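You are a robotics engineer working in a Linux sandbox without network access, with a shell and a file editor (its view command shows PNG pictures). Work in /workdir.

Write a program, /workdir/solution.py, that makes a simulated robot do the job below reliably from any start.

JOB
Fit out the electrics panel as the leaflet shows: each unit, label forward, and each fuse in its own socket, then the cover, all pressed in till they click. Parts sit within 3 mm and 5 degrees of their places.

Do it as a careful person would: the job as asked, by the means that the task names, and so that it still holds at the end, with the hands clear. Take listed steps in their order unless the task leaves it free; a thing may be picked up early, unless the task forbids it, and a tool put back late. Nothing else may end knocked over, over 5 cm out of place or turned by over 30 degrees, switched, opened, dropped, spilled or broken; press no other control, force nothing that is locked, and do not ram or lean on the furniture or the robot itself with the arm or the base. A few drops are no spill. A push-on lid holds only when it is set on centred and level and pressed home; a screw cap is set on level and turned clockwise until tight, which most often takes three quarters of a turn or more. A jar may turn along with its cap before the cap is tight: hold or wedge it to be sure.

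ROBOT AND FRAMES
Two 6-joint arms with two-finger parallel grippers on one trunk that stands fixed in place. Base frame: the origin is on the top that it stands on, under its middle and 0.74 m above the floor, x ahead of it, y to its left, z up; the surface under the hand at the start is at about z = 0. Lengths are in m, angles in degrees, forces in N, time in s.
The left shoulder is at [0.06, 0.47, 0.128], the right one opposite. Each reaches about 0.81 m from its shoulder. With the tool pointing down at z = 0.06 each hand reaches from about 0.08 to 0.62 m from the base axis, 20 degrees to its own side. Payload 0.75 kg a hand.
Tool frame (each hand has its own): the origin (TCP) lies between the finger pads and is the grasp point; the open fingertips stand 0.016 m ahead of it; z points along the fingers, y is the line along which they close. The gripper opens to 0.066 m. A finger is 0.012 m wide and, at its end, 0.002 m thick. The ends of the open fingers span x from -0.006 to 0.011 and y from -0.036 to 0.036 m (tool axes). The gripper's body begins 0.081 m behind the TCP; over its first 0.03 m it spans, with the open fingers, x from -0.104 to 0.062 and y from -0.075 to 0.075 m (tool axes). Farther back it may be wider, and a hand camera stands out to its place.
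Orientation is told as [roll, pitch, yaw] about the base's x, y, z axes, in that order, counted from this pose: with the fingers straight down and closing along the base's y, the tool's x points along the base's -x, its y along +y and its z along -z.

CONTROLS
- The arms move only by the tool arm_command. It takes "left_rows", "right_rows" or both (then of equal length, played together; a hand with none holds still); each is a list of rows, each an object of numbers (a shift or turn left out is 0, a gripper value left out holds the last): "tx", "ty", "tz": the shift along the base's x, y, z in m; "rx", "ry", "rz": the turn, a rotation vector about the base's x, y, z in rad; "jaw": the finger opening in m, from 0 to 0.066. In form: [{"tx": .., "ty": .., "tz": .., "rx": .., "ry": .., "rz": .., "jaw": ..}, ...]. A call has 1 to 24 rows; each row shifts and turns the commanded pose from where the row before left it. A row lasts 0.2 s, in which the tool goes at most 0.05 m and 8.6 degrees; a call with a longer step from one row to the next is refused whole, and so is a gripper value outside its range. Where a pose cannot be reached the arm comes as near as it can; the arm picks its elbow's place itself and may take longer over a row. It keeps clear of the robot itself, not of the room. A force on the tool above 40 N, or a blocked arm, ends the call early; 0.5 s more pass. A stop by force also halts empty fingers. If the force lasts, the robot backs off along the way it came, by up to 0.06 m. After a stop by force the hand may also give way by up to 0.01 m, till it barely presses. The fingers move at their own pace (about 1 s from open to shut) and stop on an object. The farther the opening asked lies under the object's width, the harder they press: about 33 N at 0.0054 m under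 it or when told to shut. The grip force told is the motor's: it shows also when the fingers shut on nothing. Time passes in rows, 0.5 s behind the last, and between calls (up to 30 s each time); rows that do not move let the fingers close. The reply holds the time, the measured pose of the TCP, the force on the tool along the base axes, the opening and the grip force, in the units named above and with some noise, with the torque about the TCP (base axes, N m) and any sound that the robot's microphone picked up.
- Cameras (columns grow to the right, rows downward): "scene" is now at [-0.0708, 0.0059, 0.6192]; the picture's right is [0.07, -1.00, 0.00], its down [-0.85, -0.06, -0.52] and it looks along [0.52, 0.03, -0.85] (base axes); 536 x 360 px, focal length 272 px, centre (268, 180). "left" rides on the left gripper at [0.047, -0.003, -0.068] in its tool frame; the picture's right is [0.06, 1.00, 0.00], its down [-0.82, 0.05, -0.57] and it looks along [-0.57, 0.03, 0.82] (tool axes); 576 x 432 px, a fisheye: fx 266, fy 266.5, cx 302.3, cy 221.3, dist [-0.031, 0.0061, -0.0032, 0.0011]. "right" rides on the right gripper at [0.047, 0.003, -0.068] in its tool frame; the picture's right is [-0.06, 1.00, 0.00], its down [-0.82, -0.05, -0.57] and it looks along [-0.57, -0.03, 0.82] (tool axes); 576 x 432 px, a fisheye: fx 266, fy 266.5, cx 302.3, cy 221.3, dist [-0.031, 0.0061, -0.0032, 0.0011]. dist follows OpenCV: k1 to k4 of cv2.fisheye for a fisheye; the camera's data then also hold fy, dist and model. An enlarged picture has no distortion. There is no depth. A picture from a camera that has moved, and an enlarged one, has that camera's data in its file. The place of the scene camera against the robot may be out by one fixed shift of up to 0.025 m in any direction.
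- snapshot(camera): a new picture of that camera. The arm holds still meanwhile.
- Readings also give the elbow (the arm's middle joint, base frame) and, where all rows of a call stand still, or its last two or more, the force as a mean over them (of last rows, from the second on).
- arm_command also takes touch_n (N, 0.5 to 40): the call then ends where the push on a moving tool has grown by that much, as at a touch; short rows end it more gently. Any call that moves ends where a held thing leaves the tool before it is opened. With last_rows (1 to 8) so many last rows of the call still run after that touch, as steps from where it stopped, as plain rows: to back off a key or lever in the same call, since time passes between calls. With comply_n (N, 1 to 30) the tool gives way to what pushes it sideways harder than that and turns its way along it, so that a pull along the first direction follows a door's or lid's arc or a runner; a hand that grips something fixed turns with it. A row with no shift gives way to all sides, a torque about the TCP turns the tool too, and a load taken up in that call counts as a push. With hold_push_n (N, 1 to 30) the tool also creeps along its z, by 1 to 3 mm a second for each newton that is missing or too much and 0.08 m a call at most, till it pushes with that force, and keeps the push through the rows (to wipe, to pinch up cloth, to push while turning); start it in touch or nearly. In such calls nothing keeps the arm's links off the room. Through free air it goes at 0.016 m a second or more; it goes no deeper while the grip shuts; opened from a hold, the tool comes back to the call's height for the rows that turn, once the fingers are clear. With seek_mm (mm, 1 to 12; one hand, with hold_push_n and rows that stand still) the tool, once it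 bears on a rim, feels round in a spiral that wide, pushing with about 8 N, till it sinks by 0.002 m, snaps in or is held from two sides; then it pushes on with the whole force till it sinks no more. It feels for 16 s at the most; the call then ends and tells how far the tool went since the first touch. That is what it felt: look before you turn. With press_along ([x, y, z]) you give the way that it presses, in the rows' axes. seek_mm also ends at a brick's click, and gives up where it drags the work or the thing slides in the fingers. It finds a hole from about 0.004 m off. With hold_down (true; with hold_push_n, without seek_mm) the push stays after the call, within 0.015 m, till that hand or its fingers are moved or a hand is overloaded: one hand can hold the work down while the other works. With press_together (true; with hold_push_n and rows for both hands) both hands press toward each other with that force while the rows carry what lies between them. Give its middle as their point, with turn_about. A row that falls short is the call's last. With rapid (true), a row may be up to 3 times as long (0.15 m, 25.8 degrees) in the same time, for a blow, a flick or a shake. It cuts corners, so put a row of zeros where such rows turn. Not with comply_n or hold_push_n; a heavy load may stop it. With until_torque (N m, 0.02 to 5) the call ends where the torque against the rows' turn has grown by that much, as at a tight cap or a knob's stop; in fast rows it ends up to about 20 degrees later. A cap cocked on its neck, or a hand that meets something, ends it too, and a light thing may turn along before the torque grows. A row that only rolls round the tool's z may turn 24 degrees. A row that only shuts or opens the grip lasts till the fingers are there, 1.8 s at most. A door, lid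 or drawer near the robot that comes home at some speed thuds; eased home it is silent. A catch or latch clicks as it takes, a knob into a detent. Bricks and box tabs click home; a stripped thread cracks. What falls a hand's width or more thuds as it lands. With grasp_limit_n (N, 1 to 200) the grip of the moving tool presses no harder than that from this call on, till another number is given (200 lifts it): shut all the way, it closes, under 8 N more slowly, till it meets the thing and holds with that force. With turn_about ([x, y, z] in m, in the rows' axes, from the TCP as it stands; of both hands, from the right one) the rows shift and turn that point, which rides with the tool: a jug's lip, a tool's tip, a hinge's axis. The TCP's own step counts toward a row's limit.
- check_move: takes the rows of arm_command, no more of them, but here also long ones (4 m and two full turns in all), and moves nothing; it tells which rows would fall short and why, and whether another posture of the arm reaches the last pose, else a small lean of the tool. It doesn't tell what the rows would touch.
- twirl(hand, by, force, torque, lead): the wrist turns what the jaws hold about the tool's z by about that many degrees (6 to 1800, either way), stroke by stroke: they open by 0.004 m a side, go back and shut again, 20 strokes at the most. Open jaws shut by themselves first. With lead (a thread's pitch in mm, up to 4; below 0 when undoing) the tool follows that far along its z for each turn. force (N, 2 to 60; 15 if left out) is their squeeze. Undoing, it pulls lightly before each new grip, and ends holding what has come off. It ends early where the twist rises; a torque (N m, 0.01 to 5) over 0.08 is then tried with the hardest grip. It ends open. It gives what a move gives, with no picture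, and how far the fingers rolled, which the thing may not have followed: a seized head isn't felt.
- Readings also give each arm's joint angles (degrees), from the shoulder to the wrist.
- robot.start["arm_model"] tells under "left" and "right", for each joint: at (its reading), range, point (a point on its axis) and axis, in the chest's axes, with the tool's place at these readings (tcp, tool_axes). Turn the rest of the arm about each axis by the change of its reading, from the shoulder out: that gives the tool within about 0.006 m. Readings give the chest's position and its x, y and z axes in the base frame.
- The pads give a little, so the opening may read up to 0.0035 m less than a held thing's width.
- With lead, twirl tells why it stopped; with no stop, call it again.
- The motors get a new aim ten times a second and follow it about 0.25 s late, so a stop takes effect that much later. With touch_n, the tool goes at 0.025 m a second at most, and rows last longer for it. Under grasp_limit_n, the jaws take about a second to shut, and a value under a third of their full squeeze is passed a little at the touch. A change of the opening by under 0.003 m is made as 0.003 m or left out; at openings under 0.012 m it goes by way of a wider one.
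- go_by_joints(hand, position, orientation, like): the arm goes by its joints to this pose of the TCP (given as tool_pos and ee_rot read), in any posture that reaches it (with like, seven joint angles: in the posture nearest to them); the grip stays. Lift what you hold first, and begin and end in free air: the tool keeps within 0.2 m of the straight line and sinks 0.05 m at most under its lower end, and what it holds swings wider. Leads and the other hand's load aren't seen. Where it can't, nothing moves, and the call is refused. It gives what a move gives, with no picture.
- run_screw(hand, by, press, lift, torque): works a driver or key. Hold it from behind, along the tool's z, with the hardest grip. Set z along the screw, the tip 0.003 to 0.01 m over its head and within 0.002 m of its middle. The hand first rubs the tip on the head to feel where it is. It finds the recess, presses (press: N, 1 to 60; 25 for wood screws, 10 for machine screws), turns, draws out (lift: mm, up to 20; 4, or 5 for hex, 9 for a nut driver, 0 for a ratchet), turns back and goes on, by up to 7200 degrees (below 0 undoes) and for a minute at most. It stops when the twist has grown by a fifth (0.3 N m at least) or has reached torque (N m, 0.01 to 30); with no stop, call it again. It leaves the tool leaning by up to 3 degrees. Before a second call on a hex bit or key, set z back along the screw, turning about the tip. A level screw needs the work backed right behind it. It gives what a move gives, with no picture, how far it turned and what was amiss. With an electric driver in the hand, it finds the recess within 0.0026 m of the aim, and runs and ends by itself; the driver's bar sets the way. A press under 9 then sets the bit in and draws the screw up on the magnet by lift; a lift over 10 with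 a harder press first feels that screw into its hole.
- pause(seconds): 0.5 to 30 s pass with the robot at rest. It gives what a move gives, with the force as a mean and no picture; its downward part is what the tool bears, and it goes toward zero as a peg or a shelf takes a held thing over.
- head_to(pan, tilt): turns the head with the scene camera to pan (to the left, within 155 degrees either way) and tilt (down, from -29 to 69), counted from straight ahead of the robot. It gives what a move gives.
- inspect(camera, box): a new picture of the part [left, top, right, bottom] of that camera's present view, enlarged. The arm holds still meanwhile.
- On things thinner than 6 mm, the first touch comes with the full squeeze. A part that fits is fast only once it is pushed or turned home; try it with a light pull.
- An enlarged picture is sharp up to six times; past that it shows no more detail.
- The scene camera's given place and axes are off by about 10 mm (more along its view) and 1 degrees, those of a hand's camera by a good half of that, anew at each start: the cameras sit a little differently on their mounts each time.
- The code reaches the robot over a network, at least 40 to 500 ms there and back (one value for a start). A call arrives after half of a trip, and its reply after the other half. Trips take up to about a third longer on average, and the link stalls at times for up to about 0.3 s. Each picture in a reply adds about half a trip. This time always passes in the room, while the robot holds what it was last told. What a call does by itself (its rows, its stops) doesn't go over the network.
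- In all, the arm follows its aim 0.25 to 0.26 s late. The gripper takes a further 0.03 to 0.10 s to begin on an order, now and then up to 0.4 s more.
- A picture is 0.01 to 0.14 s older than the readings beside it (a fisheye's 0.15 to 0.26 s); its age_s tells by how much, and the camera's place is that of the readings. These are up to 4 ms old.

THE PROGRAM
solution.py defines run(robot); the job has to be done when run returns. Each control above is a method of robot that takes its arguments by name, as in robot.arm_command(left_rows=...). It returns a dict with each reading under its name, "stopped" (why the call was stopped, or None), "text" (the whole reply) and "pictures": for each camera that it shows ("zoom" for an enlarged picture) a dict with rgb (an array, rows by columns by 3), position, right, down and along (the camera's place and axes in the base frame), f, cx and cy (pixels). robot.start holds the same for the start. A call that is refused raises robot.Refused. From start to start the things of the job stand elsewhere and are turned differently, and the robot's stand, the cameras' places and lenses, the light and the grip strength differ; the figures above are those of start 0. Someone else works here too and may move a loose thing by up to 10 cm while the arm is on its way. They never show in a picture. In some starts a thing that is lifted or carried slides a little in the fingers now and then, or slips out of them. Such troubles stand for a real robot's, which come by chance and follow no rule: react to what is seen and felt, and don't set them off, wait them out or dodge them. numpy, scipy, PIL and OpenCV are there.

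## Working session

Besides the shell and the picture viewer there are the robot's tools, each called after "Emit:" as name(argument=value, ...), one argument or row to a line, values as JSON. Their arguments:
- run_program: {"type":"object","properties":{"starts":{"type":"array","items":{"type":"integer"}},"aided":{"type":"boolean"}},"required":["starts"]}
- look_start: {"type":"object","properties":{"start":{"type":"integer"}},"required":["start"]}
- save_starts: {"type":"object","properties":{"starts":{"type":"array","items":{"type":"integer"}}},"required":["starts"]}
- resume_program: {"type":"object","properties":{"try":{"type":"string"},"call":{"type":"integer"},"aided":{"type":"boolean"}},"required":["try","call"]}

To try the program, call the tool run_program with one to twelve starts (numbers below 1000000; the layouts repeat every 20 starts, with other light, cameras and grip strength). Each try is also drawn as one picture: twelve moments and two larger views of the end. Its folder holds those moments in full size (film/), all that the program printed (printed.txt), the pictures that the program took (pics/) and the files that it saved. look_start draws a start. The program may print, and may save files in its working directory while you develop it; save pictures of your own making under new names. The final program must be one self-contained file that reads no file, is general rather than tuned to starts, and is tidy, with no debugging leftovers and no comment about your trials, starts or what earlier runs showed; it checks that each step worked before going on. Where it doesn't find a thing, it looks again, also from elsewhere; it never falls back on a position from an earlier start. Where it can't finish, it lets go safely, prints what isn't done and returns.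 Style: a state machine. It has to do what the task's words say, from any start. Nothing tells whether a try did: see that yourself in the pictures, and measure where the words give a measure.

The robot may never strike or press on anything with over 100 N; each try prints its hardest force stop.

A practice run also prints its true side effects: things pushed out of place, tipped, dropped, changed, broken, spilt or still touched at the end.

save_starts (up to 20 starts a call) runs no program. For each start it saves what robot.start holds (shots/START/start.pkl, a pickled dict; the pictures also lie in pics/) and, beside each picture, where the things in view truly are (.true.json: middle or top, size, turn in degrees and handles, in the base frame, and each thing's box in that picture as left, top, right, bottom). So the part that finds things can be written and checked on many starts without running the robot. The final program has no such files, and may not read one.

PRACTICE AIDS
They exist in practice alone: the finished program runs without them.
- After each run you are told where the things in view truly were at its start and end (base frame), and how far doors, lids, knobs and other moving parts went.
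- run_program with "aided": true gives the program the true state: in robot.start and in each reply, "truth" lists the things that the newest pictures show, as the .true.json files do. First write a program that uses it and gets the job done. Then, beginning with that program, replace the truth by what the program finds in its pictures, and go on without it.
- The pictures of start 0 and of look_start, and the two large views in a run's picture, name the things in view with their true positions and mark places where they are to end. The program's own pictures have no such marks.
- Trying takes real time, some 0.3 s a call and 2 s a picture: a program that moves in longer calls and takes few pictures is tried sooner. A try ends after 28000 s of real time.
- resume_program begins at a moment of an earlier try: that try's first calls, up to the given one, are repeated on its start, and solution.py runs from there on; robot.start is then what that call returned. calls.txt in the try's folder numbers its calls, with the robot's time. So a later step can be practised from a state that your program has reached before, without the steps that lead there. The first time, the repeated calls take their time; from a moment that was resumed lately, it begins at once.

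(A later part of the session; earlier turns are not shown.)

```bash
cd /workdir; cat src/d_vision.py src/d_vision2.py
```

```text
# ---------------------------------------------------------------- fitting models to pictures

VIVID = 0.6


class View:
    """An enlarged picture. T is the camera's pose in the world, told is what the robot read for it."""

    def __init__(self, picture):
        self.rgb = picture["rgb"].astype(np.float32)
        self.f, self.centre = float(picture["f"]), np.array([picture["cx"], picture["cy"]]) - 0.5
        self.size = np.array(self.rgb.shape[1::-1])
        u, _, vt = np.linalg.svd(np.array([picture["right"], picture["down"], picture["along"]]).T)
        self.told = pose(u @ vt, picture["position"])
        self.T = self.told.copy()
        self.smooth = cv2.GaussianBlur(self.rgb, (0, 0), 0.7)
        self.maps, self.cast, self.arm = {}, np.zeros(3), None

    def project(self, points):
        c = apply(inv(self.T), points)
        return self.centre + self.f * c[..., :2] / np.maximum(c[..., 2:], 1e-4)

    def rays(self, pixels):
        flat = (np.asarray(pixels, float) - self.centre) / self.f
        return unit(np.concatenate([flat, np.ones(flat.shape[:-1] + (1,))], -1)) @ self.T[:3, :3].T

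    def holds(self, pixels, margin=0):
        return ((pixels >= margin) & (pixels <= self.size - 1 - margin)).all(-1)

    def sample(self, pixels):
        pixels = pixels.astype(np.float32)
        return cv2.remap(self.smooth, pixels[..., 0], pixels[..., 1], cv2.INTER_LINEAR, borderMode=cv2.BORDER_REPLICATE)

    def direction_maps(self, step):
        """For eight directions, how well an edge of that normal shows near each pixel of the picture shrunk by step."""
        if step not in self.maps:
            gx, gy = (cv2.Sobel(self.smooth, cv2.CV_32F, *d) / 8 for d in ((1, 0), (0, 1)))
            xx, yy, xy = (gx * gx).mean(2), (gy * gy).mean(2), (gx * gy).mean(2)
            size = np.hypot(xx - yy, 2 * xy) + 1e-6
            strength = size / (size + 9.0)
            maps = []
            for a in np.arange(8) * np.pi / 4:
                m = strength * np.maximum((np.cos(a) * (xx - yy) + np.sin(a) * 2 * xy) / size, 0) ** 2
                m = cv2.dilate(m.astype(np.float32), np.ones((step + 1, step + 1), np.uint8), anchor=(step // 2, step // 2))
                m = cv2.GaussianBlur(m[::step, ::step], (0, 0), 0.6)
                maps.append(m - 0.7 * cv2.GaussianBlur(m, (0, 0), 4))
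            self.maps[step] = np.array(maps)
        return self.maps[step]


def tones(rgb):
    """Colours as two logarithmic ratios and a logarithmic brightness."""
    r, g, b = np.moveaxis(np.log(np.asarray(rgb, np.float32) + 6), -1, 0)
    return np.stack([r - g, b - g, (r + g + b) / 3], -1)


def lit(colour, normal):
    """The look of a face under light from above."""
    return colour * (0.62 + 0.38 * normal[:, 2:])


class Outline:
    """Points on those edges of a body that a view should show, with the colours expected on both sides."""

    def __init__(self, view, shape, T, others, spacing, see_through=False):
        eye = view.T[:3, 3]
        e = shape.edges
        towards = apply(inv(T), eye) - (e[:, :3] + e[:, 3:6]) / 2
        front_a, front_b = (towards * e[:, 6:9]).sum(1) > 0, (towards * e[:, 9:12]).sum(1) > 0
        bend = (e[:, 6:9] * e[:, 9:12]).sum(1)
        crease = bend < 0.85
        chosen = np.flatnonzero((front_a != front_b) | (front_a & crease) | (see_through & crease))
        a, b = e[chosen, :3], e[chosen, 3:6]
        length = np.linalg.norm(view.project(apply(T, a)) - view.project(apply(T, b)), axis=1)
        dither = (np.arange(len(a)) * 0.618) % 1
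        count = np.minimum(length / spacing + dither, 1500 / spacing).astype(int)
        row = np.repeat(np.arange(len(a)), count)
        part = (np.arange(len(row)) - np.repeat(np.cumsum(count) - count, count) + 0.5) / count[row]
        local = a[row] + part[:, None] * (b - a)[row]
        points = apply(T, local)
        pixels = view.project(points)
        keep = view.holds(pixels, 3) & ((points - eye) @ view.T[:3, 2] > 0.02)
        row, local, points, pixels = row[keep], local[keep], points[keep], pixels[keep]
        tangent = unit(view.project(apply(T, local + 1e-4 * unit(b - a)[row])) - pixels)
        normal = tangent[:, ::-1] * (1, -1)
        n = len(row)
        rays = view.rays(np.vstack([pixels - 0.25 * normal, pixels + 0.25 * normal]))
        depth, which, colour, facing = trace(([] if see_through else [(shape, T)]) + list(others), eye, rays)
        distance = np.linalg.norm(points - eye, axis=1)
        depth += 0.0004 + np.minimum(0.6 * np.tile(distance, 2) / view.f / (np.abs((facing * rays).sum(1)) + 1e-6), 0.004)
        keep = np.minimum(depth[:n], depth[n:]) > distance
        look = lit(colour, facing)
        if see_through:
            look[:] = 0
        else:
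            keep &= (np.abs(colour[:n] - colour[n:]).max(1) > 1) | ((facing[:n] * facing[n:]).sum(1) < 0.85)
        self.local, self.pixels, self.normal = local[keep], pixels[keep], normal[keep]
        self.edge = chosen[row[keep]]
        self.trust = (e[:, 12] * np.where(front_a & front_b & (bend > 0.6), 0.3, 1))[self.edge]
        self.sides = np.stack([look[:n], look[n:]], 1)[keep]
        self.known = ((which[:n] >= 0) & (which[n:] >= 0))[keep]
        self.view = view

    def measure(self, reach, width=1.5):
        """Looks along each normal for the four likeliest edges: their offsets (px) and how well they fit."""
        steps = np.arange(-reach - 2, reach + 3)
        line = self.pixels[:, None] + steps[:, None] * self.normal[:, None]
        tangent = self.normal[:, None, ::-1] * (1, -1)
        profile = sum(self.view.sample(line + k * tangent) for k in (-width, 0, width)) / 3
        slope = profile[:, 2:] - profile[:, :-2]
        expected = self.sides[:, 1] - self.sides[:, 0]
        contrast = np.linalg.norm(expected, axis=1)
        size = np.linalg.norm(slope, axis=2) + 1e-6
        agree = (slope * unit(expected)[:, None]).sum(2) / size
        sure = (np.clip((contrast - 25) / 50, 0, 1) * self.known)[:, None]
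        level = (4.0 + 0.09 * contrast * self.known)[:, None]
        left, mid, right = size[:, :-2], size[:, 1:-1], size[:, 2:]
        fits = mid ** 2 / (mid ** 2 + level ** 2) * (1 - sure + sure * np.clip(0.3 + agree[:, 1:-1], 0, 1))
        fits *= (mid >= left) & (mid > right)
        hues = tones(self.sides)[..., :2]
        for side, shown in enumerate((profile[:, :-4], profile[:, 4:])):
            vivid = np.flatnonzero((hues[:, side] ** 2).sum(1) > VIVID)
            hue = hues[vivid, side, None]
            fits[vivid] *= np.clip(2 * (tones(shown[vivid])[..., :2] * hue).sum(2) / (hue ** 2).sum(2), 0.1, 1)
        offset = steps[2:-2] + 0.5 * (left - right) / np.minimum(left - 2 * mid + right, -1e-6)
        best = np.argsort(-fits * np.exp(-0.5 * (steps[2:-2] / reach) ** 2), axis=1)[:, :4]
        self.fits = np.take_along_axis(fits, best, 1)
        self.offsets = np.where(self.fits > 0, np.take_along_axis(offset, best, 1), 0)

    def residuals(self, T, blur):
        """Distance to the edge that each point most likely belongs to, and the weight of that match."""
        moved = ((self.view.project(apply(T, self.local)) - self.pixels) * self.normal).sum(1)
        error = self.offsets - moved[:, None]
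        likely = self.fits * np.exp(-0.5 * (error / blur) ** 2)
        total = likely.sum(1)
        return (likely * error).sum(1) / (total + 1e-9), self.trust * total / (total + 0.2), likely.max(1)

    def jacobian(self, T):
        """Motion (px) of each point along its normal for small motions of the body in its own frame."""
        M = inv(self.view.T) @ T
        c = apply(M, self.local)
        g = np.c_[self.normal, -(self.normal * c[:, :2]).sum(1) / c[:, 2]] * (self.view.f / c[:, 2:]) @ M[:3, :3]
        return np.c_[g, np.cross(self.local, g)]


class Fit:
    """A fitted pose, the share of its edges that were found and the information that they gave."""

    def __init__(self, T, score=0.0, count=0, info=None):
        self.T, self.score, self.count = T, score, count
        self.info = np.zeros((6, 6)) if info is None else info


def fit_pose(views, shape, T, others=(), prior=None, reaches=(8, 3), spacing=4.0, see_through=False):
    """Moves a body till its edges lie on those in the views. prior is (pose, information in the body's frame)."""
    centre, stiffness = prior or (T, weights(20, 20))
    result = Fit(T)
    for reach in reaches:
        outlines = [Outline(v, shape, T, others, spacing, see_through) for v in views]
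        outlines = [o for o in outlines if len(o.pixels) >= 6]
        if not outlines:
            return Fit(T)
        for o in outlines:
            o.measure(reach, 4.0 if see_through else 1.5)
        for blur in np.geomspace(max(reach / 2, 1.0), max(reach / 6, 0.9), 6):
            info, pull, found = np.zeros((6, 6)), np.zeros(6), []
            for o in outlines:
                error, weight, match = o.residuals(T, blur)
                weight = weight / (blur ** 2 * max(1.0, weight.sum() / 60))
                J = o.jacobian(T)
                info += J.T @ (J * weight[:, None])
                pull += J.T @ (error * weight)
                found.append((match @ o.trust, o.trust.sum()))
            T = T @ twist(np.linalg.solve(info + stiffness, pull + stiffness @ untwist(inv(T) @ centre)))
        matched, count = np.sum(found, 0)
        result = Fit(T, matched / count, count, info)
    return result


def slide(view, outline, reach, step):
    """Slides an outline over the picture. Gives the map of how well it matches, with no shift at its middle."""
    maps = view.direction_maps(step)
    r = int(np.ceil(reach / step))
    maps = np.pad(maps, ((0, 0), (r + 1, r + 1), (r + 1, r + 1)))
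    windows = np.lib.stride_tricks.sliding_window_view(maps, (2 * r + 1, 2 * r + 1), (1, 2))
    direction = np.round(np.arctan2(outline.normal[:, 1], outline.normal[:, 0]) / (np.pi / 8)).astype(int) % 8
    u, v = (np.round(outline.pixels / step).astype(int) + 1).T
    return np.tensordot(outline.trust / outline.trust.sum(), windows[direction, v, u], 1)


def best_shifts(scores, step, count):
    """The highest peaks of a map made by slide, as (score, shift in px)."""
    scores = scores.astype(np.float32)
    v, u = np.nonzero(scores >= cv2.dilate(scores, np.ones((5, 5), np.uint8)))
    order = np.argsort(-scores[v, u])[:count]
    return [(scores[v[k], u[k]], (np.array([u[k], v[k]]) - len(scores) // 2) * step) for k in order]


def swing(view, pixel, offset):
    """The turn of the world about the camera that takes what shows at a pixel to pixel + offset."""
    a, b = view.rays([pixel, pixel + offset])
    R, eye = rot(np.cross(a, b)), view.T[:3, 3]
    return pose(R, eye - R @ eye)



def place_camera(views, others, known, reaches):
    """Fits the pose that these views share to the station. known is the information on it, in the camera's frame."""
    T = views[0].T
    A = adjoint(inv(T))
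    fit = fit_pose(views, STATION, HERE, others, (HERE, A.T @ known @ A), reaches, 5.0)
    A = adjoint(T)
    return Fit(inv(fit.T) @ T, fit.score, fit.count, A.T @ fit.info @ A)


def locate(view, others, reach=66):
    """Like place_camera, for a view whose pose may be out by centimetres and several degrees."""
    guess, candidates, fits = view.T, [], []
    for roll in (-7.5, -4.5, -1.5, 1.5, 4.5, 7.5):
        view.T = guess @ turn(EZ, roll)
        outline = Outline(view, STATION, HERE, others, 5)
        if len(outline.pixels) > 20:
            candidates += [(score, inv(swing(view, outline.pixels.mean(0), offset)) @ view.T)
                           for score, offset in best_shifts(slide(view, outline, reach, 3), 3, 2)]
    for _, view.T in sorted(candidates, key=lambda c: -c[0])[:3]:
        fits.append(place_camera([view], others, weights(20, 8), (16, 10, 5, 3)))
    view.T = guess
    return max(fits, key=lambda fit: fit.score, default=Fit(guess))


# ---------------------------------------------------------------- finding loose parts

PATCH, CELL, SPAN, SLACK, NORMALS = 250, 5, 16, 8, 12


def balance(view, others):
    """Sets how a view's tones differ from the models', judged by the board and the table that it shows."""
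    pixels = np.mgrid[0.03:1:0.047, 0.03:1:0.047].reshape(2, -1).T * view.size
    _, which, colour, normal = trace([TABLE, BOARD] + list(others), view.T[:3, 3], view.rays(pixels))
    ground = ((which == 0) | (which == 1)) & (normal[:, 2] > 0.9)
    if ground.sum() > 30:
        view.cast = np.median(tones(view.sample(pixels[None, ground])[0]) - tones(colour[ground]), 0)


def likeness(seen, colour):
    """How likely these tones are on a surface of that colour."""
    want = tones(colour)
    error = (seen - want).astype(np.float32)
    spread = 0.09 + 0.13 * np.hypot(*want[:2])
    along = error[..., :2] @ unit(want[:2]).astype(np.float32)
    hue = (error[..., :2] ** 2).sum(-1) - 0.6 * along ** 2 * (spread > 0.12)
    shade = (error[..., 2] + 0.15) / np.where(error[..., 2] > -0.15, 0.35, 0.45)
    return np.exp(-0.5 * (hue / spread ** 2 + shade ** 2))


def pixel_grid(view, step=1):
    return np.mgrid[:view.size[1]:step, :view.size[0]:step][::-1].transpose(1, 2, 0)


def body_map(view, bodies):
    """Which of the bodies each pixel should show (-1 for none), and in what colour."""
    rays = view.rays(pixel_grid(view, 3) + 1)
    maps = trace(bodies, view.T[:3, 3], rays.reshape(-1, 3))[1:3]
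    return [m.reshape(rays.shape[:2] + m.shape[1:]).repeat(3, 0).repeat(3, 1)[:view.size[1], :view.size[0]] for m in maps]


def colour_maps(part, view, known):
    """The chances that each pixel shows the part's body, and its plug or label. known starts with the fixtures."""
    which, colour = body_map(view, known)
    if part.clear:
        # Seen through the clear cover, wood and table are a little less red.
        red = tones(cv2.GaussianBlur(view.rgb, (0, 0), 2))[..., 0]
        tint = np.full(red.shape, 0.2, np.float32)
        for ground, drop in ((0, 0.022), (1, 0.07)):
            where = cv2.erode((which == ground).astype(np.uint8), np.ones((9, 9), np.uint8)) > 0
            if where.any():
                tint[where] = np.clip((np.percentile(red[where], 60) - red[where]) / drop - 0.2, 0, 1)
        return tint, tint * 0
    seen = tones(view.smooth) - view.cast
    body, ivory = likeness(seen, part.colour), likeness(seen, IVORY)
    total = body + ivory + likeness(seen, WOOD) + likeness(seen, GREY) + 0.3 * likeness(seen, BROWN) + 0.03
    body *= 1 - cv2.dilate((np.abs(colour - part.colour).max(2) < 25).astype(np.uint8) * (which > 1), np.ones((5, 5), np.uint8))
    return (body / total).astype(np.float32), (ivory / total).astype(np.float32)


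def facing(view, point, scale):
    """A square part of a view, redrawn as by a camera that looks straight at a point, at a scale in m a pixel."""
    eye = view.T[:3, 3]
    along = unit(point - eye)
    right = unit(np.cross(view.T[:3, 1], along))
    f, middle = np.linalg.norm(point - eye) / scale, PATCH / 2
    patch = View(dict(rgb=np.zeros((PATCH, PATCH, 3)), f=f, cx=middle, cy=middle, position=eye, right=right,
                      down=np.cross(along, right), along=along))
    pixels = view.project(eye + patch.rays(pixel_grid(patch))).astype(np.float32)
    blurred = cv2.GaussianBlur(view.rgb, (0, 0), max(0.45 * view.f / f, 0.3))
    patch.rgb = cv2.remap(blurred, pixels[..., 0], pixels[..., 1], cv2.INTER_LINEAR, borderMode=cv2.BORDER_REPLICATE)
    patch.smooth, patch.cast = cv2.GaussianBlur(patch.rgb, (0, 0), 0.6), view.cast
    return patch


def normal_bins(normals):
    return np.round(np.arctan2(normals[..., 1], normals[..., 0]) / np.pi * NORMALS).astype(int) % NORMALS


def edge_maps(view, level, length):
    """For each of a fan of normals, how surely a straight edge shows at each pixel."""
    v, u = np.mgrid[-2 * length:2 * length + 1, -2 * length:2 * length + 1]
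    sizes = []
    for a in np.arange(NORMALS) * np.pi / NORMALS:
        across, along = u * np.cos(a) + v * np.sin(a), v * np.cos(a) - u * np.sin(a)
        sharp, soft = (across * np.exp(-0.5 * ((across / width) ** 2 + (along / length) ** 2)) for width in (0.9, 2.5))
        kernel = sharp / (sharp * across).sum() - soft / (soft * across).sum()
        sizes.append((cv2.filter2D(view.rgb, -1, kernel) ** 2).mean(2))
    sizes = np.array(sizes)
    around = np.array([cv2.dilate(sizes.max(0), np.ones((5, 5), np.uint8))])
    return sizes / (sizes + level ** 2) * (sizes / (around + 1e-6)) ** 2


def blank_known(maps, view, bodies):
    """Wipes the edges of known bodies from edge maps."""
    known = np.zeros(maps.shape, np.uint8)
    for k, body in enumerate(bodies):
        outline = Outline(view, *body, bodies[:k] + bodies[k + 1:], 2)
        u, v = np.round(outline.pixels).astype(int).T
        for spread in (-1, 0, 1):
            known[(normal_bins(outline.normal) + spread) % NORMALS, v, u] = 1
    return maps * (1 - np.array([cv2.dilate(m, np.ones((7, 7), np.uint8)) for m in known]))


@functools.cache
def templates(part, distance):
    """A part as seen from all round: its poses in the camera's frame, and the weight that each gives to each clue."""
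    scale, side = part.radius / (SPAN - 1) / CELL, 2 * SPAN + 1
    camera = View(dict(rgb=np.zeros((PATCH, PATCH, 3)), f=distance / scale, cx=PATCH / 2, cy=PATCH / 2,
                       position=np.zeros(3), right=EX, down=EY, along=EZ))
    grid = np.mgrid[-SPAN:SPAN + 1, -SPAN:SPAN + 1][::-1].reshape(2, -1).T
    rolls = np.arange(36) * 10 * DEG
    poses, rows, columns, values = [], [], [], []
    for k in range(360):
        tilt, heading = np.arccos(1 - (2 * k + 1) / 360), k * 2.39996 % (2 * np.pi)
        if heading > np.pi and not part.keyed:
            continue
        T = shift(z=distance) @ spin(1, tilt) @ spin(2, heading) @ shift(*-part.middle)
        outline = Outline(camera, part.shape, T, (), 6, part.clear)
        _, hit, colour, _ = trace([(part.shape, T)], np.zeros(3), camera.rays(camera.centre + grid * CELL))
        inside = (hit == 0).reshape(side, side).astype(np.uint8)
        rim = (cv2.dilate(inside, np.ones((5, 5), np.uint8)) > cv2.dilate(inside, np.ones((3, 3), np.uint8))).ravel()
        body = (hit == 0) & (colour == part.colour).all(1)
        pale = (hit == 0) & ~body
        even = grid.sum(1) % 2 == 0
        areas = [(body & even, NORMALS, 0.5), (rim & even, NORMALS, -0.5), (pale, NORMALS + 1, 0.3 * min(pale.sum() / 25, 1)),
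                 (rim & ~even, NORMALS + 1, -0.3)]
        spots = np.vstack([(outline.pixels - camera.centre) / CELL] + [grid[mask] for mask, _, _ in areas])
        weight = np.concatenate([outline.trust / outline.trust.sum()] + [np.full(m.sum(), w / max(m.sum(), 1)) for m, _, w in areas])
        plain = np.concatenate([np.full(m.sum(), channel) for m, channel, _ in areas])
        for R in spin(2, rolls):
            u, v = np.clip(np.round(spots @ R[:2, :2].T).astype(int) + SPAN, 0, side - 1).T
            columns.append((np.r_[normal_bins(outline.normal @ R[:2, :2].T), plain] * side + v) * side + u)
            rows.append(np.full(len(u), len(poses)))
            values.append(weight)
            poses.append(R @ T)
    matrix = csr_matrix((np.concatenate(values).astype(np.float32), (np.concatenate(rows), np.concatenate(columns))),
                        (len(poses), (NORMALS + 2) * side * side))
    return np.array(poses), matrix


def alike(part, A, B, distance, degrees):
    """Whether two poses of a part differ by less than that, its look-alike turns apart."""
    return (np.linalg.norm(apply(A, part.middle) - apply(B, part.middle)) < distance
            and max(np.trace((A @ twin)[:3, :3].T @ B[:3, :3]) for twin in part.twins) > 1 + 2 * np.cos(degrees * DEG))


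def patch_for(part, view, point, known):
    """The part of a view round a point at the scale of a part's templates, with its colour maps."""
    patch = facing(view, point, part.radius / (SPAN - 1) / CELL)
    patch.colours = colour_maps(part, patch, known)
    return patch


def guess_poses(part, patch, point, known, count):
    """The poses of a part near a point that match a patch best."""
    maps = blank_known(edge_maps(patch, 0.7 if part.clear else 1.5, 4), patch, known)
    maps = [cv2.GaussianBlur(cv2.dilate(m, np.ones((CELL, CELL), np.uint8)), (0, 0), 1.5) for m in maps]
    maps = [m - cv2.blur(m, (41, 41)) for m in maps] + [cv2.blur(m, (CELL, CELL)) for m in patch.colours]
    cells = PATCH // 2 + CELL * np.arange(-SPAN - SLACK, SPAN + SLACK + 1)
    maps = np.array(maps, np.float32)[:, cells[:, None], cells]
    shifts = 2 * SLACK + 1
    clues = np.lib.stride_tricks.sliding_window_view(maps, (shifts, shifts), (1, 2)).reshape(-1, shifts * shifts)
    distance = np.linalg.norm(point - patch.T[:3, 3])
    near = 0.14 if distance < 0.28 else 0.6
    poses, matrix = templates(part, near)
    scores = matrix @ clues
    guesses = []
    for k in np.argsort(-scores.max(1))[:30 * count]:
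        offset = (np.array(divmod(scores[k].argmax(), shifts))[::-1] - SLACK) * CELL
        T = swing(patch, patch.centre, offset) @ patch.T @ shift(z=distance - near) @ poses[k]
        if not any(alike(part, T, other, 0.3 * part.radius, 17) for other in guesses):
            guesses.append(T)
            if len(guesses) == count:
                break
    return guesses


def set_down(part, T, eye):
    """Slides a part along the line of sight to the farthest place where it can lie."""
    ray = unit(apply(T, part.middle) - eye)
    T = shift(*ray * apply(T, part.shape.corners)[:, 2].min() / -ray[2]) @ T
    for _ in range(20):
        sunk = -clearance((part.shape, T), FIXTURES[1:], 0)
        if sunk < 0.0015:
            break
        T = shift(*-ray * sunk) @ T
    return T


def colour_match(part, T, patch, known):
    """How well the colours in and round a part's outline agree with it, from 0 to 1."""
    pixels = pixel_grid(patch, CELL)
    _, which, colour, _ = trace([(part.shape, T)] + known, patch.T[:3, 3], patch.rays(pixels).reshape(-1, 3))
    body, pale = (m[::CELL, ::CELL].ravel() for m in patch.colours)
    inside = which == 0
    rim = cv2.dilate(inside.reshape(pixels.shape[:2]).astype(np.uint8), np.ones((5, 5), np.uint8)).ravel() > inside
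    own = inside & (colour == part.colour).all(1)

    def contrast(values, where):
        return values[where].sum() / (where.sum() + 5) - values[rim].sum() / (rim.sum() + 5)

    return 0.6 * contrast(body, own) + 0.4 * contrast(pale, inside & ~own) if part.keyed else contrast(body, own)


def about_middle(part, info):
    """Tells information on the middle of a part in the part's own frame."""
    A = adjoint(shift(*-part.middle))
    return A.T @ info @ A


def refine(part, T, patch, known, resting=True):
    """Fits a part to a patch from a rough pose. The merit of the fit counts both edges and colours."""
    eye = patch.T[:3, 3]
    for reaches, depth in (((8, 5), 0.01), ((4, 2), 0.003)):
        T = set_down(part, T, eye) if resting and depth < 0.01 else T
        along = unit(apply(inv(T), eye) - part.middle)
        info = weights(20, 12)
        info[:3, :3] += np.outer(along, along) / depth ** 2 * resting
        fit = fit_pose([patch], part.shape, T, known, (T, about_middle(part, info)), reaches, 4.0, part.clear)
        T = fit.T
    fit.merit = fit.score + colour_match(part, T, patch, known) + 0.04 * (resting and np.abs(T[2, :3]).max() > 0.995)
    return fit


def fit_standing(part, stand, patch, known):
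    """Fits a fuse that stands upright in a holder. Seen edge on, its tilt doesn't show, so this pose is favoured."""
    fit = fit_pose([patch], part.shape, stand, known, (stand, weights((3, 3, 0.1), (0.3, 0.1, 3))), (26, 13, 6, 3))
    fit.merit = 1.2 * (fit.score + colour_match(part, fit.T, patch, known))
    return fit


def search_part(part, view, point, known, guesses=(), resting=True, count=12):
    """Fits of a part near a point in a view, the best first. Those that bear out a guess are favoured."""
    patch = patch_for(part, view, point, known)
    starts = list(guesses) + (guess_poses(part, patch, point, known, count) if count else [])
    fits = [refine(part, T, patch, known, resting) for T in starts]
    fits += [fit_standing(part, T, patch, known) for T in part.stands if np.linalg.norm(apply(T, part.middle) - point) < 0.02]
    return sorted(fits, key=lambda fit: -fit.merit - 0.05 * any(alike(part, fit.T, T, 0.006, 6) for T in guesses))


def hints(part, views, known):
    """Places where a part may lie, the likeliest first. known starts with the fixtures."""
    found = []
    for view in views:
        which = body_map(view, known)[0]
        body, pale = colour_maps(part, view, known)
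        free = np.select([which == 2, (which >= 0) & (which < len(FIXTURES))], [0.15, 1.0])
        if part.keyed:
            edges = cv2.blur(blank_known(edge_maps(view, 2.0, 3), view, known).max(0), (5, 5))
            table = cv2.dilate((which == 0).astype(np.uint8), np.ones((7, 7), np.uint8)) * likeness(tones(GREY), part.colour)
            body = body * (1 - table + 4 * np.maximum(edges - 0.1, 0)) + pale * edges
        rays = view.rays(pixel_grid(view, 3))
        places = view.T[:3, 3] + rays * (0.02 - view.T[2, 3]) / rays[..., 2:]
        size = 0.4 * part.radius * view.f / np.linalg.norm(places[len(places) // 2].mean(0) - view.T[:3, 3])
        cue = cv2.GaussianBlur((free * body).astype(np.float32), (0, 0), size)[::3, ::3]
        peaks = (cue >= cv2.dilate(cue, np.ones((5, 5), np.uint8))) & (cue > 0.01)
        found += zip(cue[peaks], places[peaks])
    chosen = []
    for _, place in sorted(found, key=lambda f: -f[0])[:80]:
        if all(np.linalg.norm(place - other) > 0.5 * part.radius for other in chosen):
            chosen.append(place)
    return chosen
```

```bash
cd /workdir; cat src/d_vision3.py src/e_kinematics.py src/f_robot.py
```

```text
def find_leaflet(view):
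    """The pose of the leaflet, which stands behind the station."""
    fits = []
    for x, y in itertools.product((0.14, 0.19), (-0.12, 0, 0.12)):
        outline = Outline(view, LEAFLET, shift(x, y), FIXTURES, 3)
        for _, offset in best_shifts(slide(view, outline, 24, 2), 2, 3):
            T = shift(*on_table(view.T[:3, 3], apply(swing(view, outline.pixels.mean(0), offset), (x, y, 0))))
            fit = fit_pose([view], LEAFLET, T, FIXTURES, (T, weights((30, 30, 0.5), (0.1, 2, 5))), (10, 5, 3))
            rim = Outline(view, LEAFLET, fit.T, FIXTURES, 3)
            step = (view.sample((rim.pixels + 2 * rim.normal)[None]) - view.sample((rim.pixels - 2 * rim.normal)[None]))[0]
            paler = (step * unit(rim.sides[:, 1] - rim.sides[:, 0])).sum(1)
            fits.append((fit.score + np.clip(paler / 80, 0, 1).mean(), fit.T))
    return max(fits, key=lambda f: f[0])[1]


def nearest_twin(part, T, like):
    """Of the poses of a part whose body looks as at T, the one that is most like another pose."""
    R = like[:3, :3].T @ T[:3, :3]
    if part.round:
        return T @ spin(2, np.arctan2(R[0, 1] - R[1, 0], R[0, 0] + R[1, 1]))
    turns = part.twins + [twin @ part.flip for twin in part.twins if part.clear]
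    return T @ max(turns, key=lambda twin: np.trace(R @ twin[:3, :3]))


def find_key(part, T, view, known):
    """Which way a unit's key and label point, by where pale pixels show. Gives its pose and how clear that is."""
    patch = patch_for(part, view, apply(T, part.middle), known)
    eye, pixels = patch.T[:3, 3], pixel_grid(patch, 2).reshape(-1, 2)
    rays, seen = patch.rays(pixels), tones(patch.smooth)[::2, ::2].reshape(-1, 3)
    free = trace(known, eye, rays)[0] > np.linalg.norm(apply(T, part.middle) - eye) + part.radius
    fits = [refine(part, T @ twin, patch, known, False) for twin in part.twins] if part.round else []
    poses = [fit.T for fit in fits] or [T @ twin for twin in part.twins]
    hits = [trace([(part.shape, P)], eye, rays) for P in poses]
    body = np.array([(colour == part.colour).all(1) for _, _, colour, _ in hits]) & free
    pale = np.array([which == 0 for _, which, _, _ in hits]) & ~body & free
    if min(pale.all(0).sum(), body.all(0).sum()) < 20:
        return T, 0.0
    dark, light = (np.median(seen[where.all(0)], 0) for where in (body, pale))
    paleness = np.clip((seen - dark) @ (light - dark) / ((light - dark) @ (light - dark)), 0, 1) - 0.5
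    scores = (pale & body.any(0)) @ paleness
    best = scores.argmax()
    rivals = [k for k, P in enumerate(poses) if gap(P, poses[best])[1] > 45]
    margins = [(scores[best] - scores[k]) / (((pale[best] & body[k]) | (pale[k] & body[best])).sum() + 15) for k in rivals]
    note("key", part.name, scores, margins, dark, light)
    return poses[best], min(margins, default=0.0)


def read_lettering(part, T, view):
    """Turns the round unit about its axis to suit the word on its top. Gives its pose and how clear that is."""
    top = shift(z=part.heights[1])
    if angle(T[:3, 2], view.T[:3, 3] - apply(T @ top, np.zeros(3))) > 68:
        return T, 0.0
    grid = np.mgrid[-120:121, -120:121][::-1].transpose(1, 2, 0) * 0.1 * MM
    face = view.sample(view.project(apply(T @ top, np.dstack([grid, grid[..., 0] * 0])))).sum(2) + 10
    ink = 1 - face / cv2.morphologyEx(face, cv2.MORPH_CLOSE, np.ones((21, 21), np.uint8))
    turns = spin(2, np.arange(720) * 0.5 * DEG)
    u, v = np.round(turns[:, :2, :2] @ LETTERING.T * 10 + 120).astype(int).transpose(1, 0, 2)
    scores = np.max([ink[v + dv, u + du].mean(1) for du in range(-14, 15, 2) for dv in range(-14, 15, 2)], 0)
    best = scores.argmax()
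    rival = np.roll(scores, -best)[40:-40].max()
    note("lettering", best / 2, scores[best], rival)
    return T @ turns[best], (scores[best] - rival) / (scores[best] + 0.15)


def lift_shadows(view, colour):
    """A copy of a view in which all that has the hue of a vivid colour is lit up."""
    hue, seen = tones(colour)[:2], (tones(view.smooth) - view.cast)[..., :2]
    view = copy.copy(view)
    if hue @ hue > VIVID:
        along, across = np.moveaxis(seen @ np.array([hue, hue[::-1] * (1, -1)]).T / (hue @ hue), -1, 0)
        own = np.clip((along - 0.4) / 0.35, 0, 1) * np.clip(3 - 5 * np.abs(across) / np.maximum(along, 0.1), 0, 1)
        view.rgb = view.smooth = (view.smooth + 0.55 * own[..., None] * colour).astype(np.float32)
    return view


def fit_held(part, view, known, thorough=False):
    """Fits the part that a view's own hand holds. It may have slid or swung between the fingers, but rarely far."""
    arm, view = view.arm, lift_shadows(view, part.colour) if part.stands else view
    T, A, pinch = arm.tool() @ arm.held, adjoint(arm.held), arm.tool() @ shift(*CONTACT)
    patch = patch_for(part, view, apply(T, part.middle), known)
    edge_on = part.stands and abs(arm.held[1, 1]) > 0.7

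    def fitted(slide, reaches, play):
        start = pinch @ slide @ inv(pinch) @ T
        loose = A.T @ weights((play, 0.7, play), (0.3, 0.03, 0.3) if edge_on else (1.5, 2 * play, 1.5)) @ A
        fit = fit_pose([view], part.shape, start, known, (start, loose), reaches, 4.0, part.clear)
        distance, turned = gap(pinch, fit.T @ inv(T) @ pinch)
        fit.merit = fit.score + colour_match(part, fit.T, patch, known) - (6 * distance + 0.002 * turned) * (3 if edge_on else 1)
        return fit

    slides = [HERE] + [shift(*0.005 * way) for way in (EX, -EX, EZ, -EZ)] + [turn(EY, a) for a in (-30, -14, 14, 30)]
    if thorough and not edge_on:
        found = [nearest_twin(part, fit.T, T) for fit in search_part(part, view, apply(T, part.middle), known, [], False)[:4]]
        slides += [inv(pinch) @ P @ inv(T) @ pinch for P in found]
    fits = [fitted(HERE, (6, 3), 1)] + [fitted(slide, (28, 14, 7, 3), 5) for slide in slides]
    note("   slid?", [f.merit for f in fits])
    return max(fits, key=lambda fit: fit.merit)


# ---------------------------------------------------------------- arm kinematics

JOINT_AXES = (2, 1, 1, 2, 1, 2)
JOINT_PLACES = ((0, 0, 0), (0, 0, 0), (0.06, 0, 0.3), (0, 0, 0.2), (0, 0, 0.1), (0, 0, 0.105))
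FLANGE_TO_TCP, WRIST_TO_TCP, FOREARM = 0.0947, 0.1997, 0.3
UPPER_ARM, CRANK = np.hypot(0.06, 0.3), np.arctan2(0.06, 0.3)
# The working range keeps off the joint stops, the stretched elbow and the straight wrist.
JOINT_LOW = np.array([-120, -85, 30, -160, 18, -168]) * DEG
JOINT_HIGH = np.array([120, 66, 168, 160, 121, 168]) * DEG
DOWN = np.diag([-1.0, 1.0, -1.0])


def spin(axis, angles):
    """Poses that turn about the y (1) or z (2) axis by each of the angles."""
    i, j = (2, 0) if axis == 1 else (0, 1)
    T = np.zeros(np.shape(angles) + (4, 4))
    T[..., axis, axis] = T[..., 3, 3] = 1
    T[..., i, i] = T[..., j, j] = np.cos(angles)
    T[..., j, i] = np.sin(angles)
    T[..., i, j] = -T[..., j, i]
    return T


class Chain:
    """The six joints of one arm, in the base frame. Works on single postures and on arrays of them."""

    def __init__(self, side):
        self.sign = -1 if side == "left" else 1
        self.signs = np.array([self.sign, 1, 1, self.sign, 1, self.sign])
        self.shoulder = np.array([0.06, -0.47 * self.sign, 0.128])

    def frames(self, q):
        T, frames = pose(None, self.shoulder), []
        for k in range(6):
            step = spin(JOINT_AXES[k], self.signs[k] * q[..., k])
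            step[..., :3, 3] = JOINT_PLACES[k]
            T = T @ step
            frames.append(T)
        return frames

    def tool(self, q):
        return self.frames(q)[-1] @ shift(z=FLANGE_TO_TCP)

    def jacobian(self, q):
        frames = self.frames(q)
        tcp = apply(frames[-1], (0, 0, FLANGE_TO_TCP))
        axes = np.array([F[:3, a] * s for F, a, s in zip(frames, JOINT_AXES, self.signs)])
        return np.c_[np.cross(axes, tcp - np.array(frames)[:, :3, 3]), axes].T

    def solve(self, T):
        """Joint angles with the elbow up and the wrist bent forward. Out of reach, the elbow is stretched."""
        wrist = T[..., :3, 3] - WRIST_TO_TCP * T[..., :3, 2] - self.shoulder
        heading, out = np.arctan2(wrist[..., 1], wrist[..., 0]), np.hypot(wrist[..., 0], wrist[..., 1])
        bend = np.arccos(np.clip(((wrist ** 2).sum(-1) - UPPER_ARM ** 2 - FOREARM ** 2) / (2 * UPPER_ARM * FOREARM), -1, 1))
        lean = np.arctan2(out, wrist[..., 2]) - np.arctan2(FOREARM * np.sin(bend), UPPER_ARM + FOREARM * np.cos(bend))
        R = spin(1, -lean - bend) @ spin(2, -heading) @ T
        return self.signs * np.stack([heading, lean - CRANK, bend + CRANK, np.arctan2(R[..., 1, 2], R[..., 0, 2]),
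                                      np.arccos(np.clip(R[..., 2, 2], -1, 1)), np.arctan2(R[..., 2, 1], -R[..., 2, 0])], -1)


def leeway(q):
    """How far (degrees) a posture lies inside the working range."""
    return np.minimum(q - JOINT_LOW, JOINT_HIGH - q).min(-1) / DEG


def hand_pose(place, yaw=0.0, lean=(0.0, 0.0)):
    """A tool pose with the fingers down, turned by yaw and then leant about x and y (degrees)."""
    return pose(rot(np.r_[lean, 0] * DEG) @ rot(EZ * yaw * DEG) @ DOWN, place)


def read_pose(reply, side):
    R = Rotation.from_euler("xyz", reply[side + "_ee_rot"], degrees=True).as_matrix() @ DOWN
    return pose(R, reply[side + "_tool_pos"])


# ---------------------------------------------------------------- the arms and cameras

OPEN = 0.066
# How far (degrees) a command has to lead each joint: for each N m of load, and to overcome its friction.
GIVE = np.array([0.3, 0.22, 0.11, 0.55, 0.4, 0.6])
FRICTION = np.array([0.17, 0.6, 0.2, 0.19, 0.27, 0.21])
FRICTION_BY_LOAD = np.array([0, 0.09, 0.09, 0.1, 0, 0])
MASSES = ((1, (0.02, 0, 0.2), 0.8), (2, (0, 0, 0.1), 0.32), (3, (0, 0, 0.05), 0.41), (4, (0, 0, 0.05), 0.12),
          (5, (-0.012, 0, 0), 0.6))
WIDE_BOX, FINGER_BOX = (122, 0, 482, 360), (152, 20, 452, 320)


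class Trouble(Exception):
    """A step did not go as it should."""


class Arm:
    """One arm with its camera. Postures are joint angles as read; poses are true ones, in the world."""

    def __init__(self, rig, side):
        self.rig, self.side, self.chain = rig, side, Chain(side)
        self.lens = rig.robot.start["pictures"][side]
        self.told_mount = inv(read_pose(rig.robot.start, side)) @ View(self.lens).told
        self.mount, self.offsets = self.told_mount, np.zeros(6)
        self.mount_prior = (self.told_mount, weights((3, 3, 7), 0.6))
        self.read(rig.robot.start)
        self.aim, self.aim_known, self.lead = self.chain.tool(self.q), False, 0
        self.part, self.held, self.engaged = None, None, False
        self.rest = self.chain.solve(hand_pose((0.2, -0.42 * self.chain.sign, 0.24), 20 * self.chain.sign))

    def read(self, reply):
        self.q = self.chain.solve(read_pose(reply, self.side))
        self.opening = reply[self.side + "_gripper_width"]
        self.force = np.array(reply[self.side + "_contact_force"])

    def tool(self, q=None):
        return self.rig.base @ self.chain.tool((self.q if q is None else q) + self.offsets)

    def posture(self, T):
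        return self.chain.solve(inv(self.rig.base) @ T) - self.offsets

    def bodies(self, q=None, opening=None):
        """The fingers, the palm and the links."""
        q = self.q if q is None else q
        frames, T = self.chain.frames(q + self.offsets), self.tool(q)
        return ([(fingers(self.opening if opening is None else opening), T), (PALM, T)]
                + [(shape, self.rig.base @ frames[k]) for k, shape in LINKS.items()])

    def cargo(self, q=None):
        return [(self.part.shape, self.tool(q) @ self.held)] if self.part else []

    def leads(self, q):
        """How far the motors' aims must lead a posture to bear the arm's weight, and to overcome friction."""
        frames, load = self.chain.frames(q), np.zeros(6)
        for link, centre, mass in MASSES:
            for j in range(link + 1):
                lever = apply(frames[link], centre) - frames[j][:3, 3]
                load[j] += 9.81 * mass * self.chain.signs[j] * (frames[j][:2, JOINT_AXES[j]] @ (-lever[1], lever[0]))
        return -DEG * GIVE * load, DEG * (FRICTION + FRICTION_BY_LOAD * np.abs(load))

    def command_for(self, q, heading):
        """The pose to command so that the soft joints, moving in these directions, come to this posture."""
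        weight, friction = self.leads(q)
        return self.chain.tool(q + weight + heading * friction)

    def send(self, aims, jaw=None, **options):
        """Commands these poses one after the other."""
        rows = []
        for aim in aims:
            step = np.r_[aim[:3, 3] - self.aim[:3, 3], rotvec(aim[:3, :3] @ self.aim[:3, :3].T)]
            count = int(max(np.linalg.norm(step[:3]) / 0.048, np.linalg.norm(step[3:]) / 0.145)) + 1
            rows += [dict(zip(("tx", "ty", "tz", "rx", "ry", "rz"), (step / count).tolist())) for _ in range(count)]
            self.aim = aim
        if jaw is not None:
            rows[0]["jaw"] = float(np.clip(jaw, 0, OPEN))
        for k in range(0, len(rows), 24):
            stopped = self.rig.call("arm_command", **{self.side + "_rows": rows[k:k + 24]}, **options)["stopped"]
            if stopped:
                self.forget_aim()
                raise Trouble(f"the {self.side} arm was stopped: {stopped}")

    def follow(self, postures, pace=1.0, jaw=None):
        """Goes through postures, straight in joint space, and leaves the motors slack at the last."""
        aims, start = [], self.q
        for goal in postures:
            probe = self.chain.tool(np.linspace(start, goal, 7))
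            speed = np.max([gap(a, b) for a, b in zip(probe, probe[1:])], 0) * 6 / (0.036, 7.5)
            heading = np.clip((goal - start) / (0.08 * DEG), -1, 1)
            aims += [self.command_for(q, heading) for q in np.linspace(start, goal, int(speed.max() / pace) + 2)[1:]]
            start = goal
        self.send(aims + [aims[-1]] * 3 + [self.command_for(start, 0)], jaw)
        miss = (self.q - start) * (0.4 if self.aim_known else 1.0)
        self.aim, self.aim_known, self.lead = self.command_for(start + miss, 0), True, 0

    def line(self, T, stride=0.03):
        """Postures on the straight way to a pose."""
        start = self.tool()
        distance, turned = gap(start, T)
        way = untwist(inv(start) @ T)
        return [self.posture(start @ twist(way * k)) for k in np.linspace(0, 1, int(max(distance / stride, turned / 10)) + 2)[1:]]

    def creep(self, point, goal, within=0.0011, stride=0.007):
        """Brings a point of the tool straight to a goal, unless it is held back. Gives what is left of the way."""
        start = apply(self.tool(), point)
        count, way = int(np.linalg.norm(goal - start) / stride) + 1, unit(goal - start)
        change = self.posture(shift(*(goal - start) / count) @ self.tool()) - self.q
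        lead = 0.8 * np.sign(change) * (np.abs(change) > 0.04 * DEG)
        first, self.lead = self.chain.solve(self.aim) + (lead - self.lead) * self.leads(self.q)[1], lead
        self.send([self.chain.tool(first + k * change) for k in (0.5, 1)])
        for k in range(1, count + 7):
            miss = start + (goal - start) * min(k / count, 1) - apply(self.tool(), point)
            strain = (self.aim - self.command_for(self.q, lead))[:3, 3]
            note("   creep", k - count, miss / MM, strain / MM)
            miss -= way * min(miss @ way, 0) * (k >= count)
            if (k >= count and np.abs(miss).max() < within) or np.linalg.norm(strain) > 0.01:
                break
            self.send([shift(*((goal - start) / count * (k < count) + 0.75 * miss) @ self.rig.base[:3, :3]) @ self.aim])
        return np.linalg.norm(goal - apply(self.tool(), point) if k < count else miss)

    def push(self, point):
        """Pushes a point of the tool straight down, harder and harder, till something clicks."""
        start, level, down = self.tool(), self.q, -self.rig.base[2, :3]
        for _ in range(9):
            note("   push", (self.tool() - start)[:3, 3] / MM, self.force, gap(self.tool(), start)[1])
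            if self.rig.clicked or self.force[2] > 31:
                break
            lever = self.chain.tool(self.q)[:3, :3] @ point
            harder = 3.2 * DEG * GIVE * (np.r_[down, np.cross(lever, down)] @ self.chain.jacobian(self.q))
            deeper = self.posture(shift(z=(self.tool() - start)[2, 3]) @ start)
            self.send([self.chain.tool(self.chain.solve(self.aim) + deeper - level + harder)])
            level = deeper
        self.relax()

    def seek(self):
        """Feels round for a hole below what the hand holds, and presses it in."""
        rows = self.side + "_rows"
        reply = self.rig.call("arm_command", **{rows: [{}] * 2}, hold_push_n=22, seek_mm=4, press_along=[0, 0, -1])
        note("   sought", self.force, [l[:200] for l in reply["text"].split("\n") if "went" in l])
        if not reply["stopped"]:
            # A stop at a touch takes off the push that a fruitless search leaves behind.
            self.rig.call("arm_command", **{rows: [{"tz": -0.002}] * 8}, touch_n=2)
            note("   touched", self.force)
        self.forget_aim()

    def forget_aim(self):
        self.aim, self.aim_known, self.lead = self.command_for(self.q, 0), False, 0

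    def relax(self):
        """Gently takes all push off the motors."""
        way = untwist(inv(self.aim) @ self.command_for(self.q, 0))
        self.send([self.aim @ twist(way * k) for k in (0.3, 0.6, 0.85, 1)])
        self.lead = 0

    def set_jaw(self, opening):
        """Opens or shuts the fingers and waits till they are there."""
        self.send([self.aim] * 3, opening)
        for _ in range(4):
            before = self.opening
            if abs(before - opening) < 0.001:
                break
            self.send([self.aim])
            if abs(self.opening - before) < 0.0003:
                break

    def enlarge(self, box_px):
        view = View(self.rig.call("inspect", camera=self.side, box=[float(b) for b in box_px])["pictures"]["zoom"])
        view.T, view.arm, view.q = self.tool() @ self.mount, self, self.q
        return view

    def look_at(self, point, radius):
        """An enlarged picture of what lies within a radius round a point."""
        c = apply(inv(self.tool() @ self.mount), point)
        off_axis = np.arctan2(np.hypot(*c[:2]), c[2])
        bent = off_axis * (1 + np.polyval(np.r_[self.lens["dist"][::-1], 0], off_axis ** 2))
        centre = np.array([self.lens["cx"], self.lens["cy"]]) + self.lens["f"] * bent * unit(c[:2])
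        size = np.array(self.lens["rgb"].shape[1::-1])
        half = np.clip(self.lens["f"] * np.arctan(radius / np.linalg.norm(c)), 48, 180)
        centre = np.clip(centre, half, size - half)
        return self.enlarge(np.r_[centre - half, centre + half])


class Rig:
    """The robot, with what has been learnt of where its arms and cameras truly are."""

    def __init__(self, robot):
        self.robot, self.base, self.clicked = robot, np.eye(4), False
        self.arms = [Arm(self, "left"), Arm(self, "right")]
        self.sightings, self.base_prior, self.scene, self.scene_pose = [], None, None, None

    def call(self, name, **arguments):
        reply = getattr(self.robot, name)(**arguments)
        note_reply(name, arguments, reply)
        if "left_tool_pos" in reply:
            for sound in re.findall(r"\b(snap|click|pop)", " ".join(re.findall(r"heard:.*", reply["text"]))):
                self.clicked = sound != "pop"
            for arm in self.arms:
                arm.read(reply)
        return reply

    def other(self, arm):
        return self.arms[1 - self.arms.index(arm)]

    def bodies(self):
        return [body for arm in self.arms for body in arm.bodies()]

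    def scene_view(self, points):
        """An enlarged picture from the scene camera that holds these points."""
        self.scene.T = self.scene_pose
        pixels = self.scene.project(np.asarray(points)) + 0.5
        half = np.clip(((pixels.max(0) - pixels.min(0)) / self.scene.size).max(), 1 / 6, 1) * self.scene.size / 2
        centre = np.clip((pixels.max(0) + pixels.min(0)) / 2, half, self.scene.size - half)
        view = View(self.call("inspect", camera="scene", box=np.r_[centre - half, centre + half].tolist())["pictures"]["zoom"])
        view.T = self.scene_pose
        return view

    def find_station(self, tilt):
        """Places the scene camera, and with it the base, against the station. True if that is sure."""
        self.call("head_to", pan=0, tilt=tilt)
        height, width = self.robot.start["pictures"]["scene"]["rgb"].shape[:2]
        view = self.scene = View(self.call("inspect", camera="scene", box=[0, 0, width, height])["pictures"]["zoom"])
        candidates, fits = [], []
        for x, yaw in itertools.product((0.22, 0.28, 0.34, 0.4), range(-15, 16, 3)):
            view.T = inv(shift(x) @ turn(EZ, yaw)) @ view.told
            outline = Outline(view, STATION, HERE, (), 3)
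            candidates += [(score, inv(swing(view, outline.pixels.mean(0), offset)) @ view.T)
                           for score, offset in best_shifts(slide(view, outline, 40, 2), 2, 1)]
        for _, view.T in sorted(candidates, key=lambda c: -c[0])[:6]:
            fits.append(place_camera([view], (), weights(30, 5), (8, 5, 3, 2)))
        self.scene_pose = max(fits, key=lambda fit: fit.score).T
        fit = place_camera([self.scene_view(area(-0.15, 0.15, -0.31, 0.31))], (), weights(20, 3), (8, 4, 2))
        self.scene_pose = view.T = fit.T
        B = fit.T @ inv(view.told)
        middle = on_table(view.told[:3, 3], inv(B)[:3, 3])
        self.base = self.base_prior = spin(2, np.arctan2(B[1, 0] - B[0, 1], B[0, 0] + B[1, 1])) @ shift(*-middle)
        note("station", fit.score, tw(inv(self.base)))
        return fit.score > 0.55

    def measure_mount(self, arm):
        """Finds how a hand's camera sits on its mount from the look of the fingers at two openings."""
        backdrop = [(Shape([box(-2000, 2000, -2000, 2000, 300, 310, GREY, 0)]), HERE)]
        shots = []
        for opening in (0.03, OPEN):
            arm.set_jaw(opening)
            view = arm.enlarge(FINGER_BOX)
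            view.T = arm.told_mount
            shots.append((view, fingers(arm.opening)))
        A = adjoint(inv(arm.told_mount))
        vague = A.T @ weights((4, 4, 9), 0.6) @ A
        candidates = []
        for depth in np.arange(-18, 19, 6) * MM:
            start = shift(*depth * view.T[:3, 2])
            outline = Outline(view, shots[1][1], start, backdrop, 4)
            for _, offset in best_shifts(slide(view, outline, 44, 2), 2, 3):
                rays = view.rays([outline.pixels.mean(0), outline.pixels.mean(0) + offset])
                wide = fit_pose([view], shots[1][1], shift(*(rays[1] - rays[0]) * 0.085) @ start, backdrop, (HERE, vague), (14, 8, 4, 2))
                narrow = fit_pose([shots[0][0]], shots[0][1], wide.T, backdrop, (wide.T, vague + wide.info), (4, 2))
                candidates.append((wide.score + narrow.score, narrow.T, vague + wide.info + narrow.info))
        score, T, info = max(candidates, key=lambda c: c[0])
        note("fingers", arm.side, score, tw(T))
        arm.mount = inv(T) @ arm.told_mount
        A = adjoint(arm.mount)
        arm.mount_prior = (arm.mount, A.T @ np.linalg.inv(np.linalg.inv(info) + np.linalg.inv(weights(0.15, 0.08))) @ A)

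    def sight(self, view, others):
        """Places a hand's view against the station and, if that is sure, calibrates the arms anew with it."""
        fit = locate(view, others)
        note("sight", view.arm.side, fit.score, fit.count, tw(inv(view.T) @ fit.T))
        if fit.score < 0.45 or fit.count < 100:
            return False
        info = np.linalg.inv(np.linalg.inv(fit.info + weights(100, 50)) + np.linalg.inv(weights(0.3, 0.08)))
        self.sightings.append((view.arm, view.q, fit.T, np.linalg.cholesky(info).T))
        self.calibrate()
        return True

    def calibrate(self):
        """Finds the joint offsets, camera mounts and place of the base that agree best with all sightings."""
        scale = np.array([MM] * 3 + [DEG] * 3)

        def adopt(x):
            self.base = self.base_prior @ twist(x[24:] * scale)
            for arm, y in zip(self.arms, x[:24].reshape(2, 12)):
                arm.offsets, arm.mount = y[:6] * DEG, arm.mount_prior[0] @ twist(y[6:] * scale)

        def errors(x):
            adopt(x)
            rows = [root @ untwist(inv(T) @ arm.tool(q) @ arm.mount) for arm, q, T, root in self.sightings]
            rows = [row / (1 + row @ row / 30) ** 0.25 for row in rows]
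            for arm, y in zip(self.arms, x[:24].reshape(2, 12)):
                rows += [y[:6] / (1, 1, 1, 3, 3, 3), np.linalg.cholesky(arm.mount_prior[1]).T @ (y[6:] * scale)]
            return np.concatenate(rows + [x[24:] / (20, 20, 0.5, 0.05, 0.05, 1.5)])

        start = np.concatenate([np.r_[arm.offsets / DEG, untwist(inv(arm.mount_prior[0]) @ arm.mount) / scale] for arm in self.arms]
                               + [untwist(inv(self.base_prior) @ self.base) / scale])
        adopt(least_squares(errors, start, ftol=1e-4, max_nfev=12).x)
```

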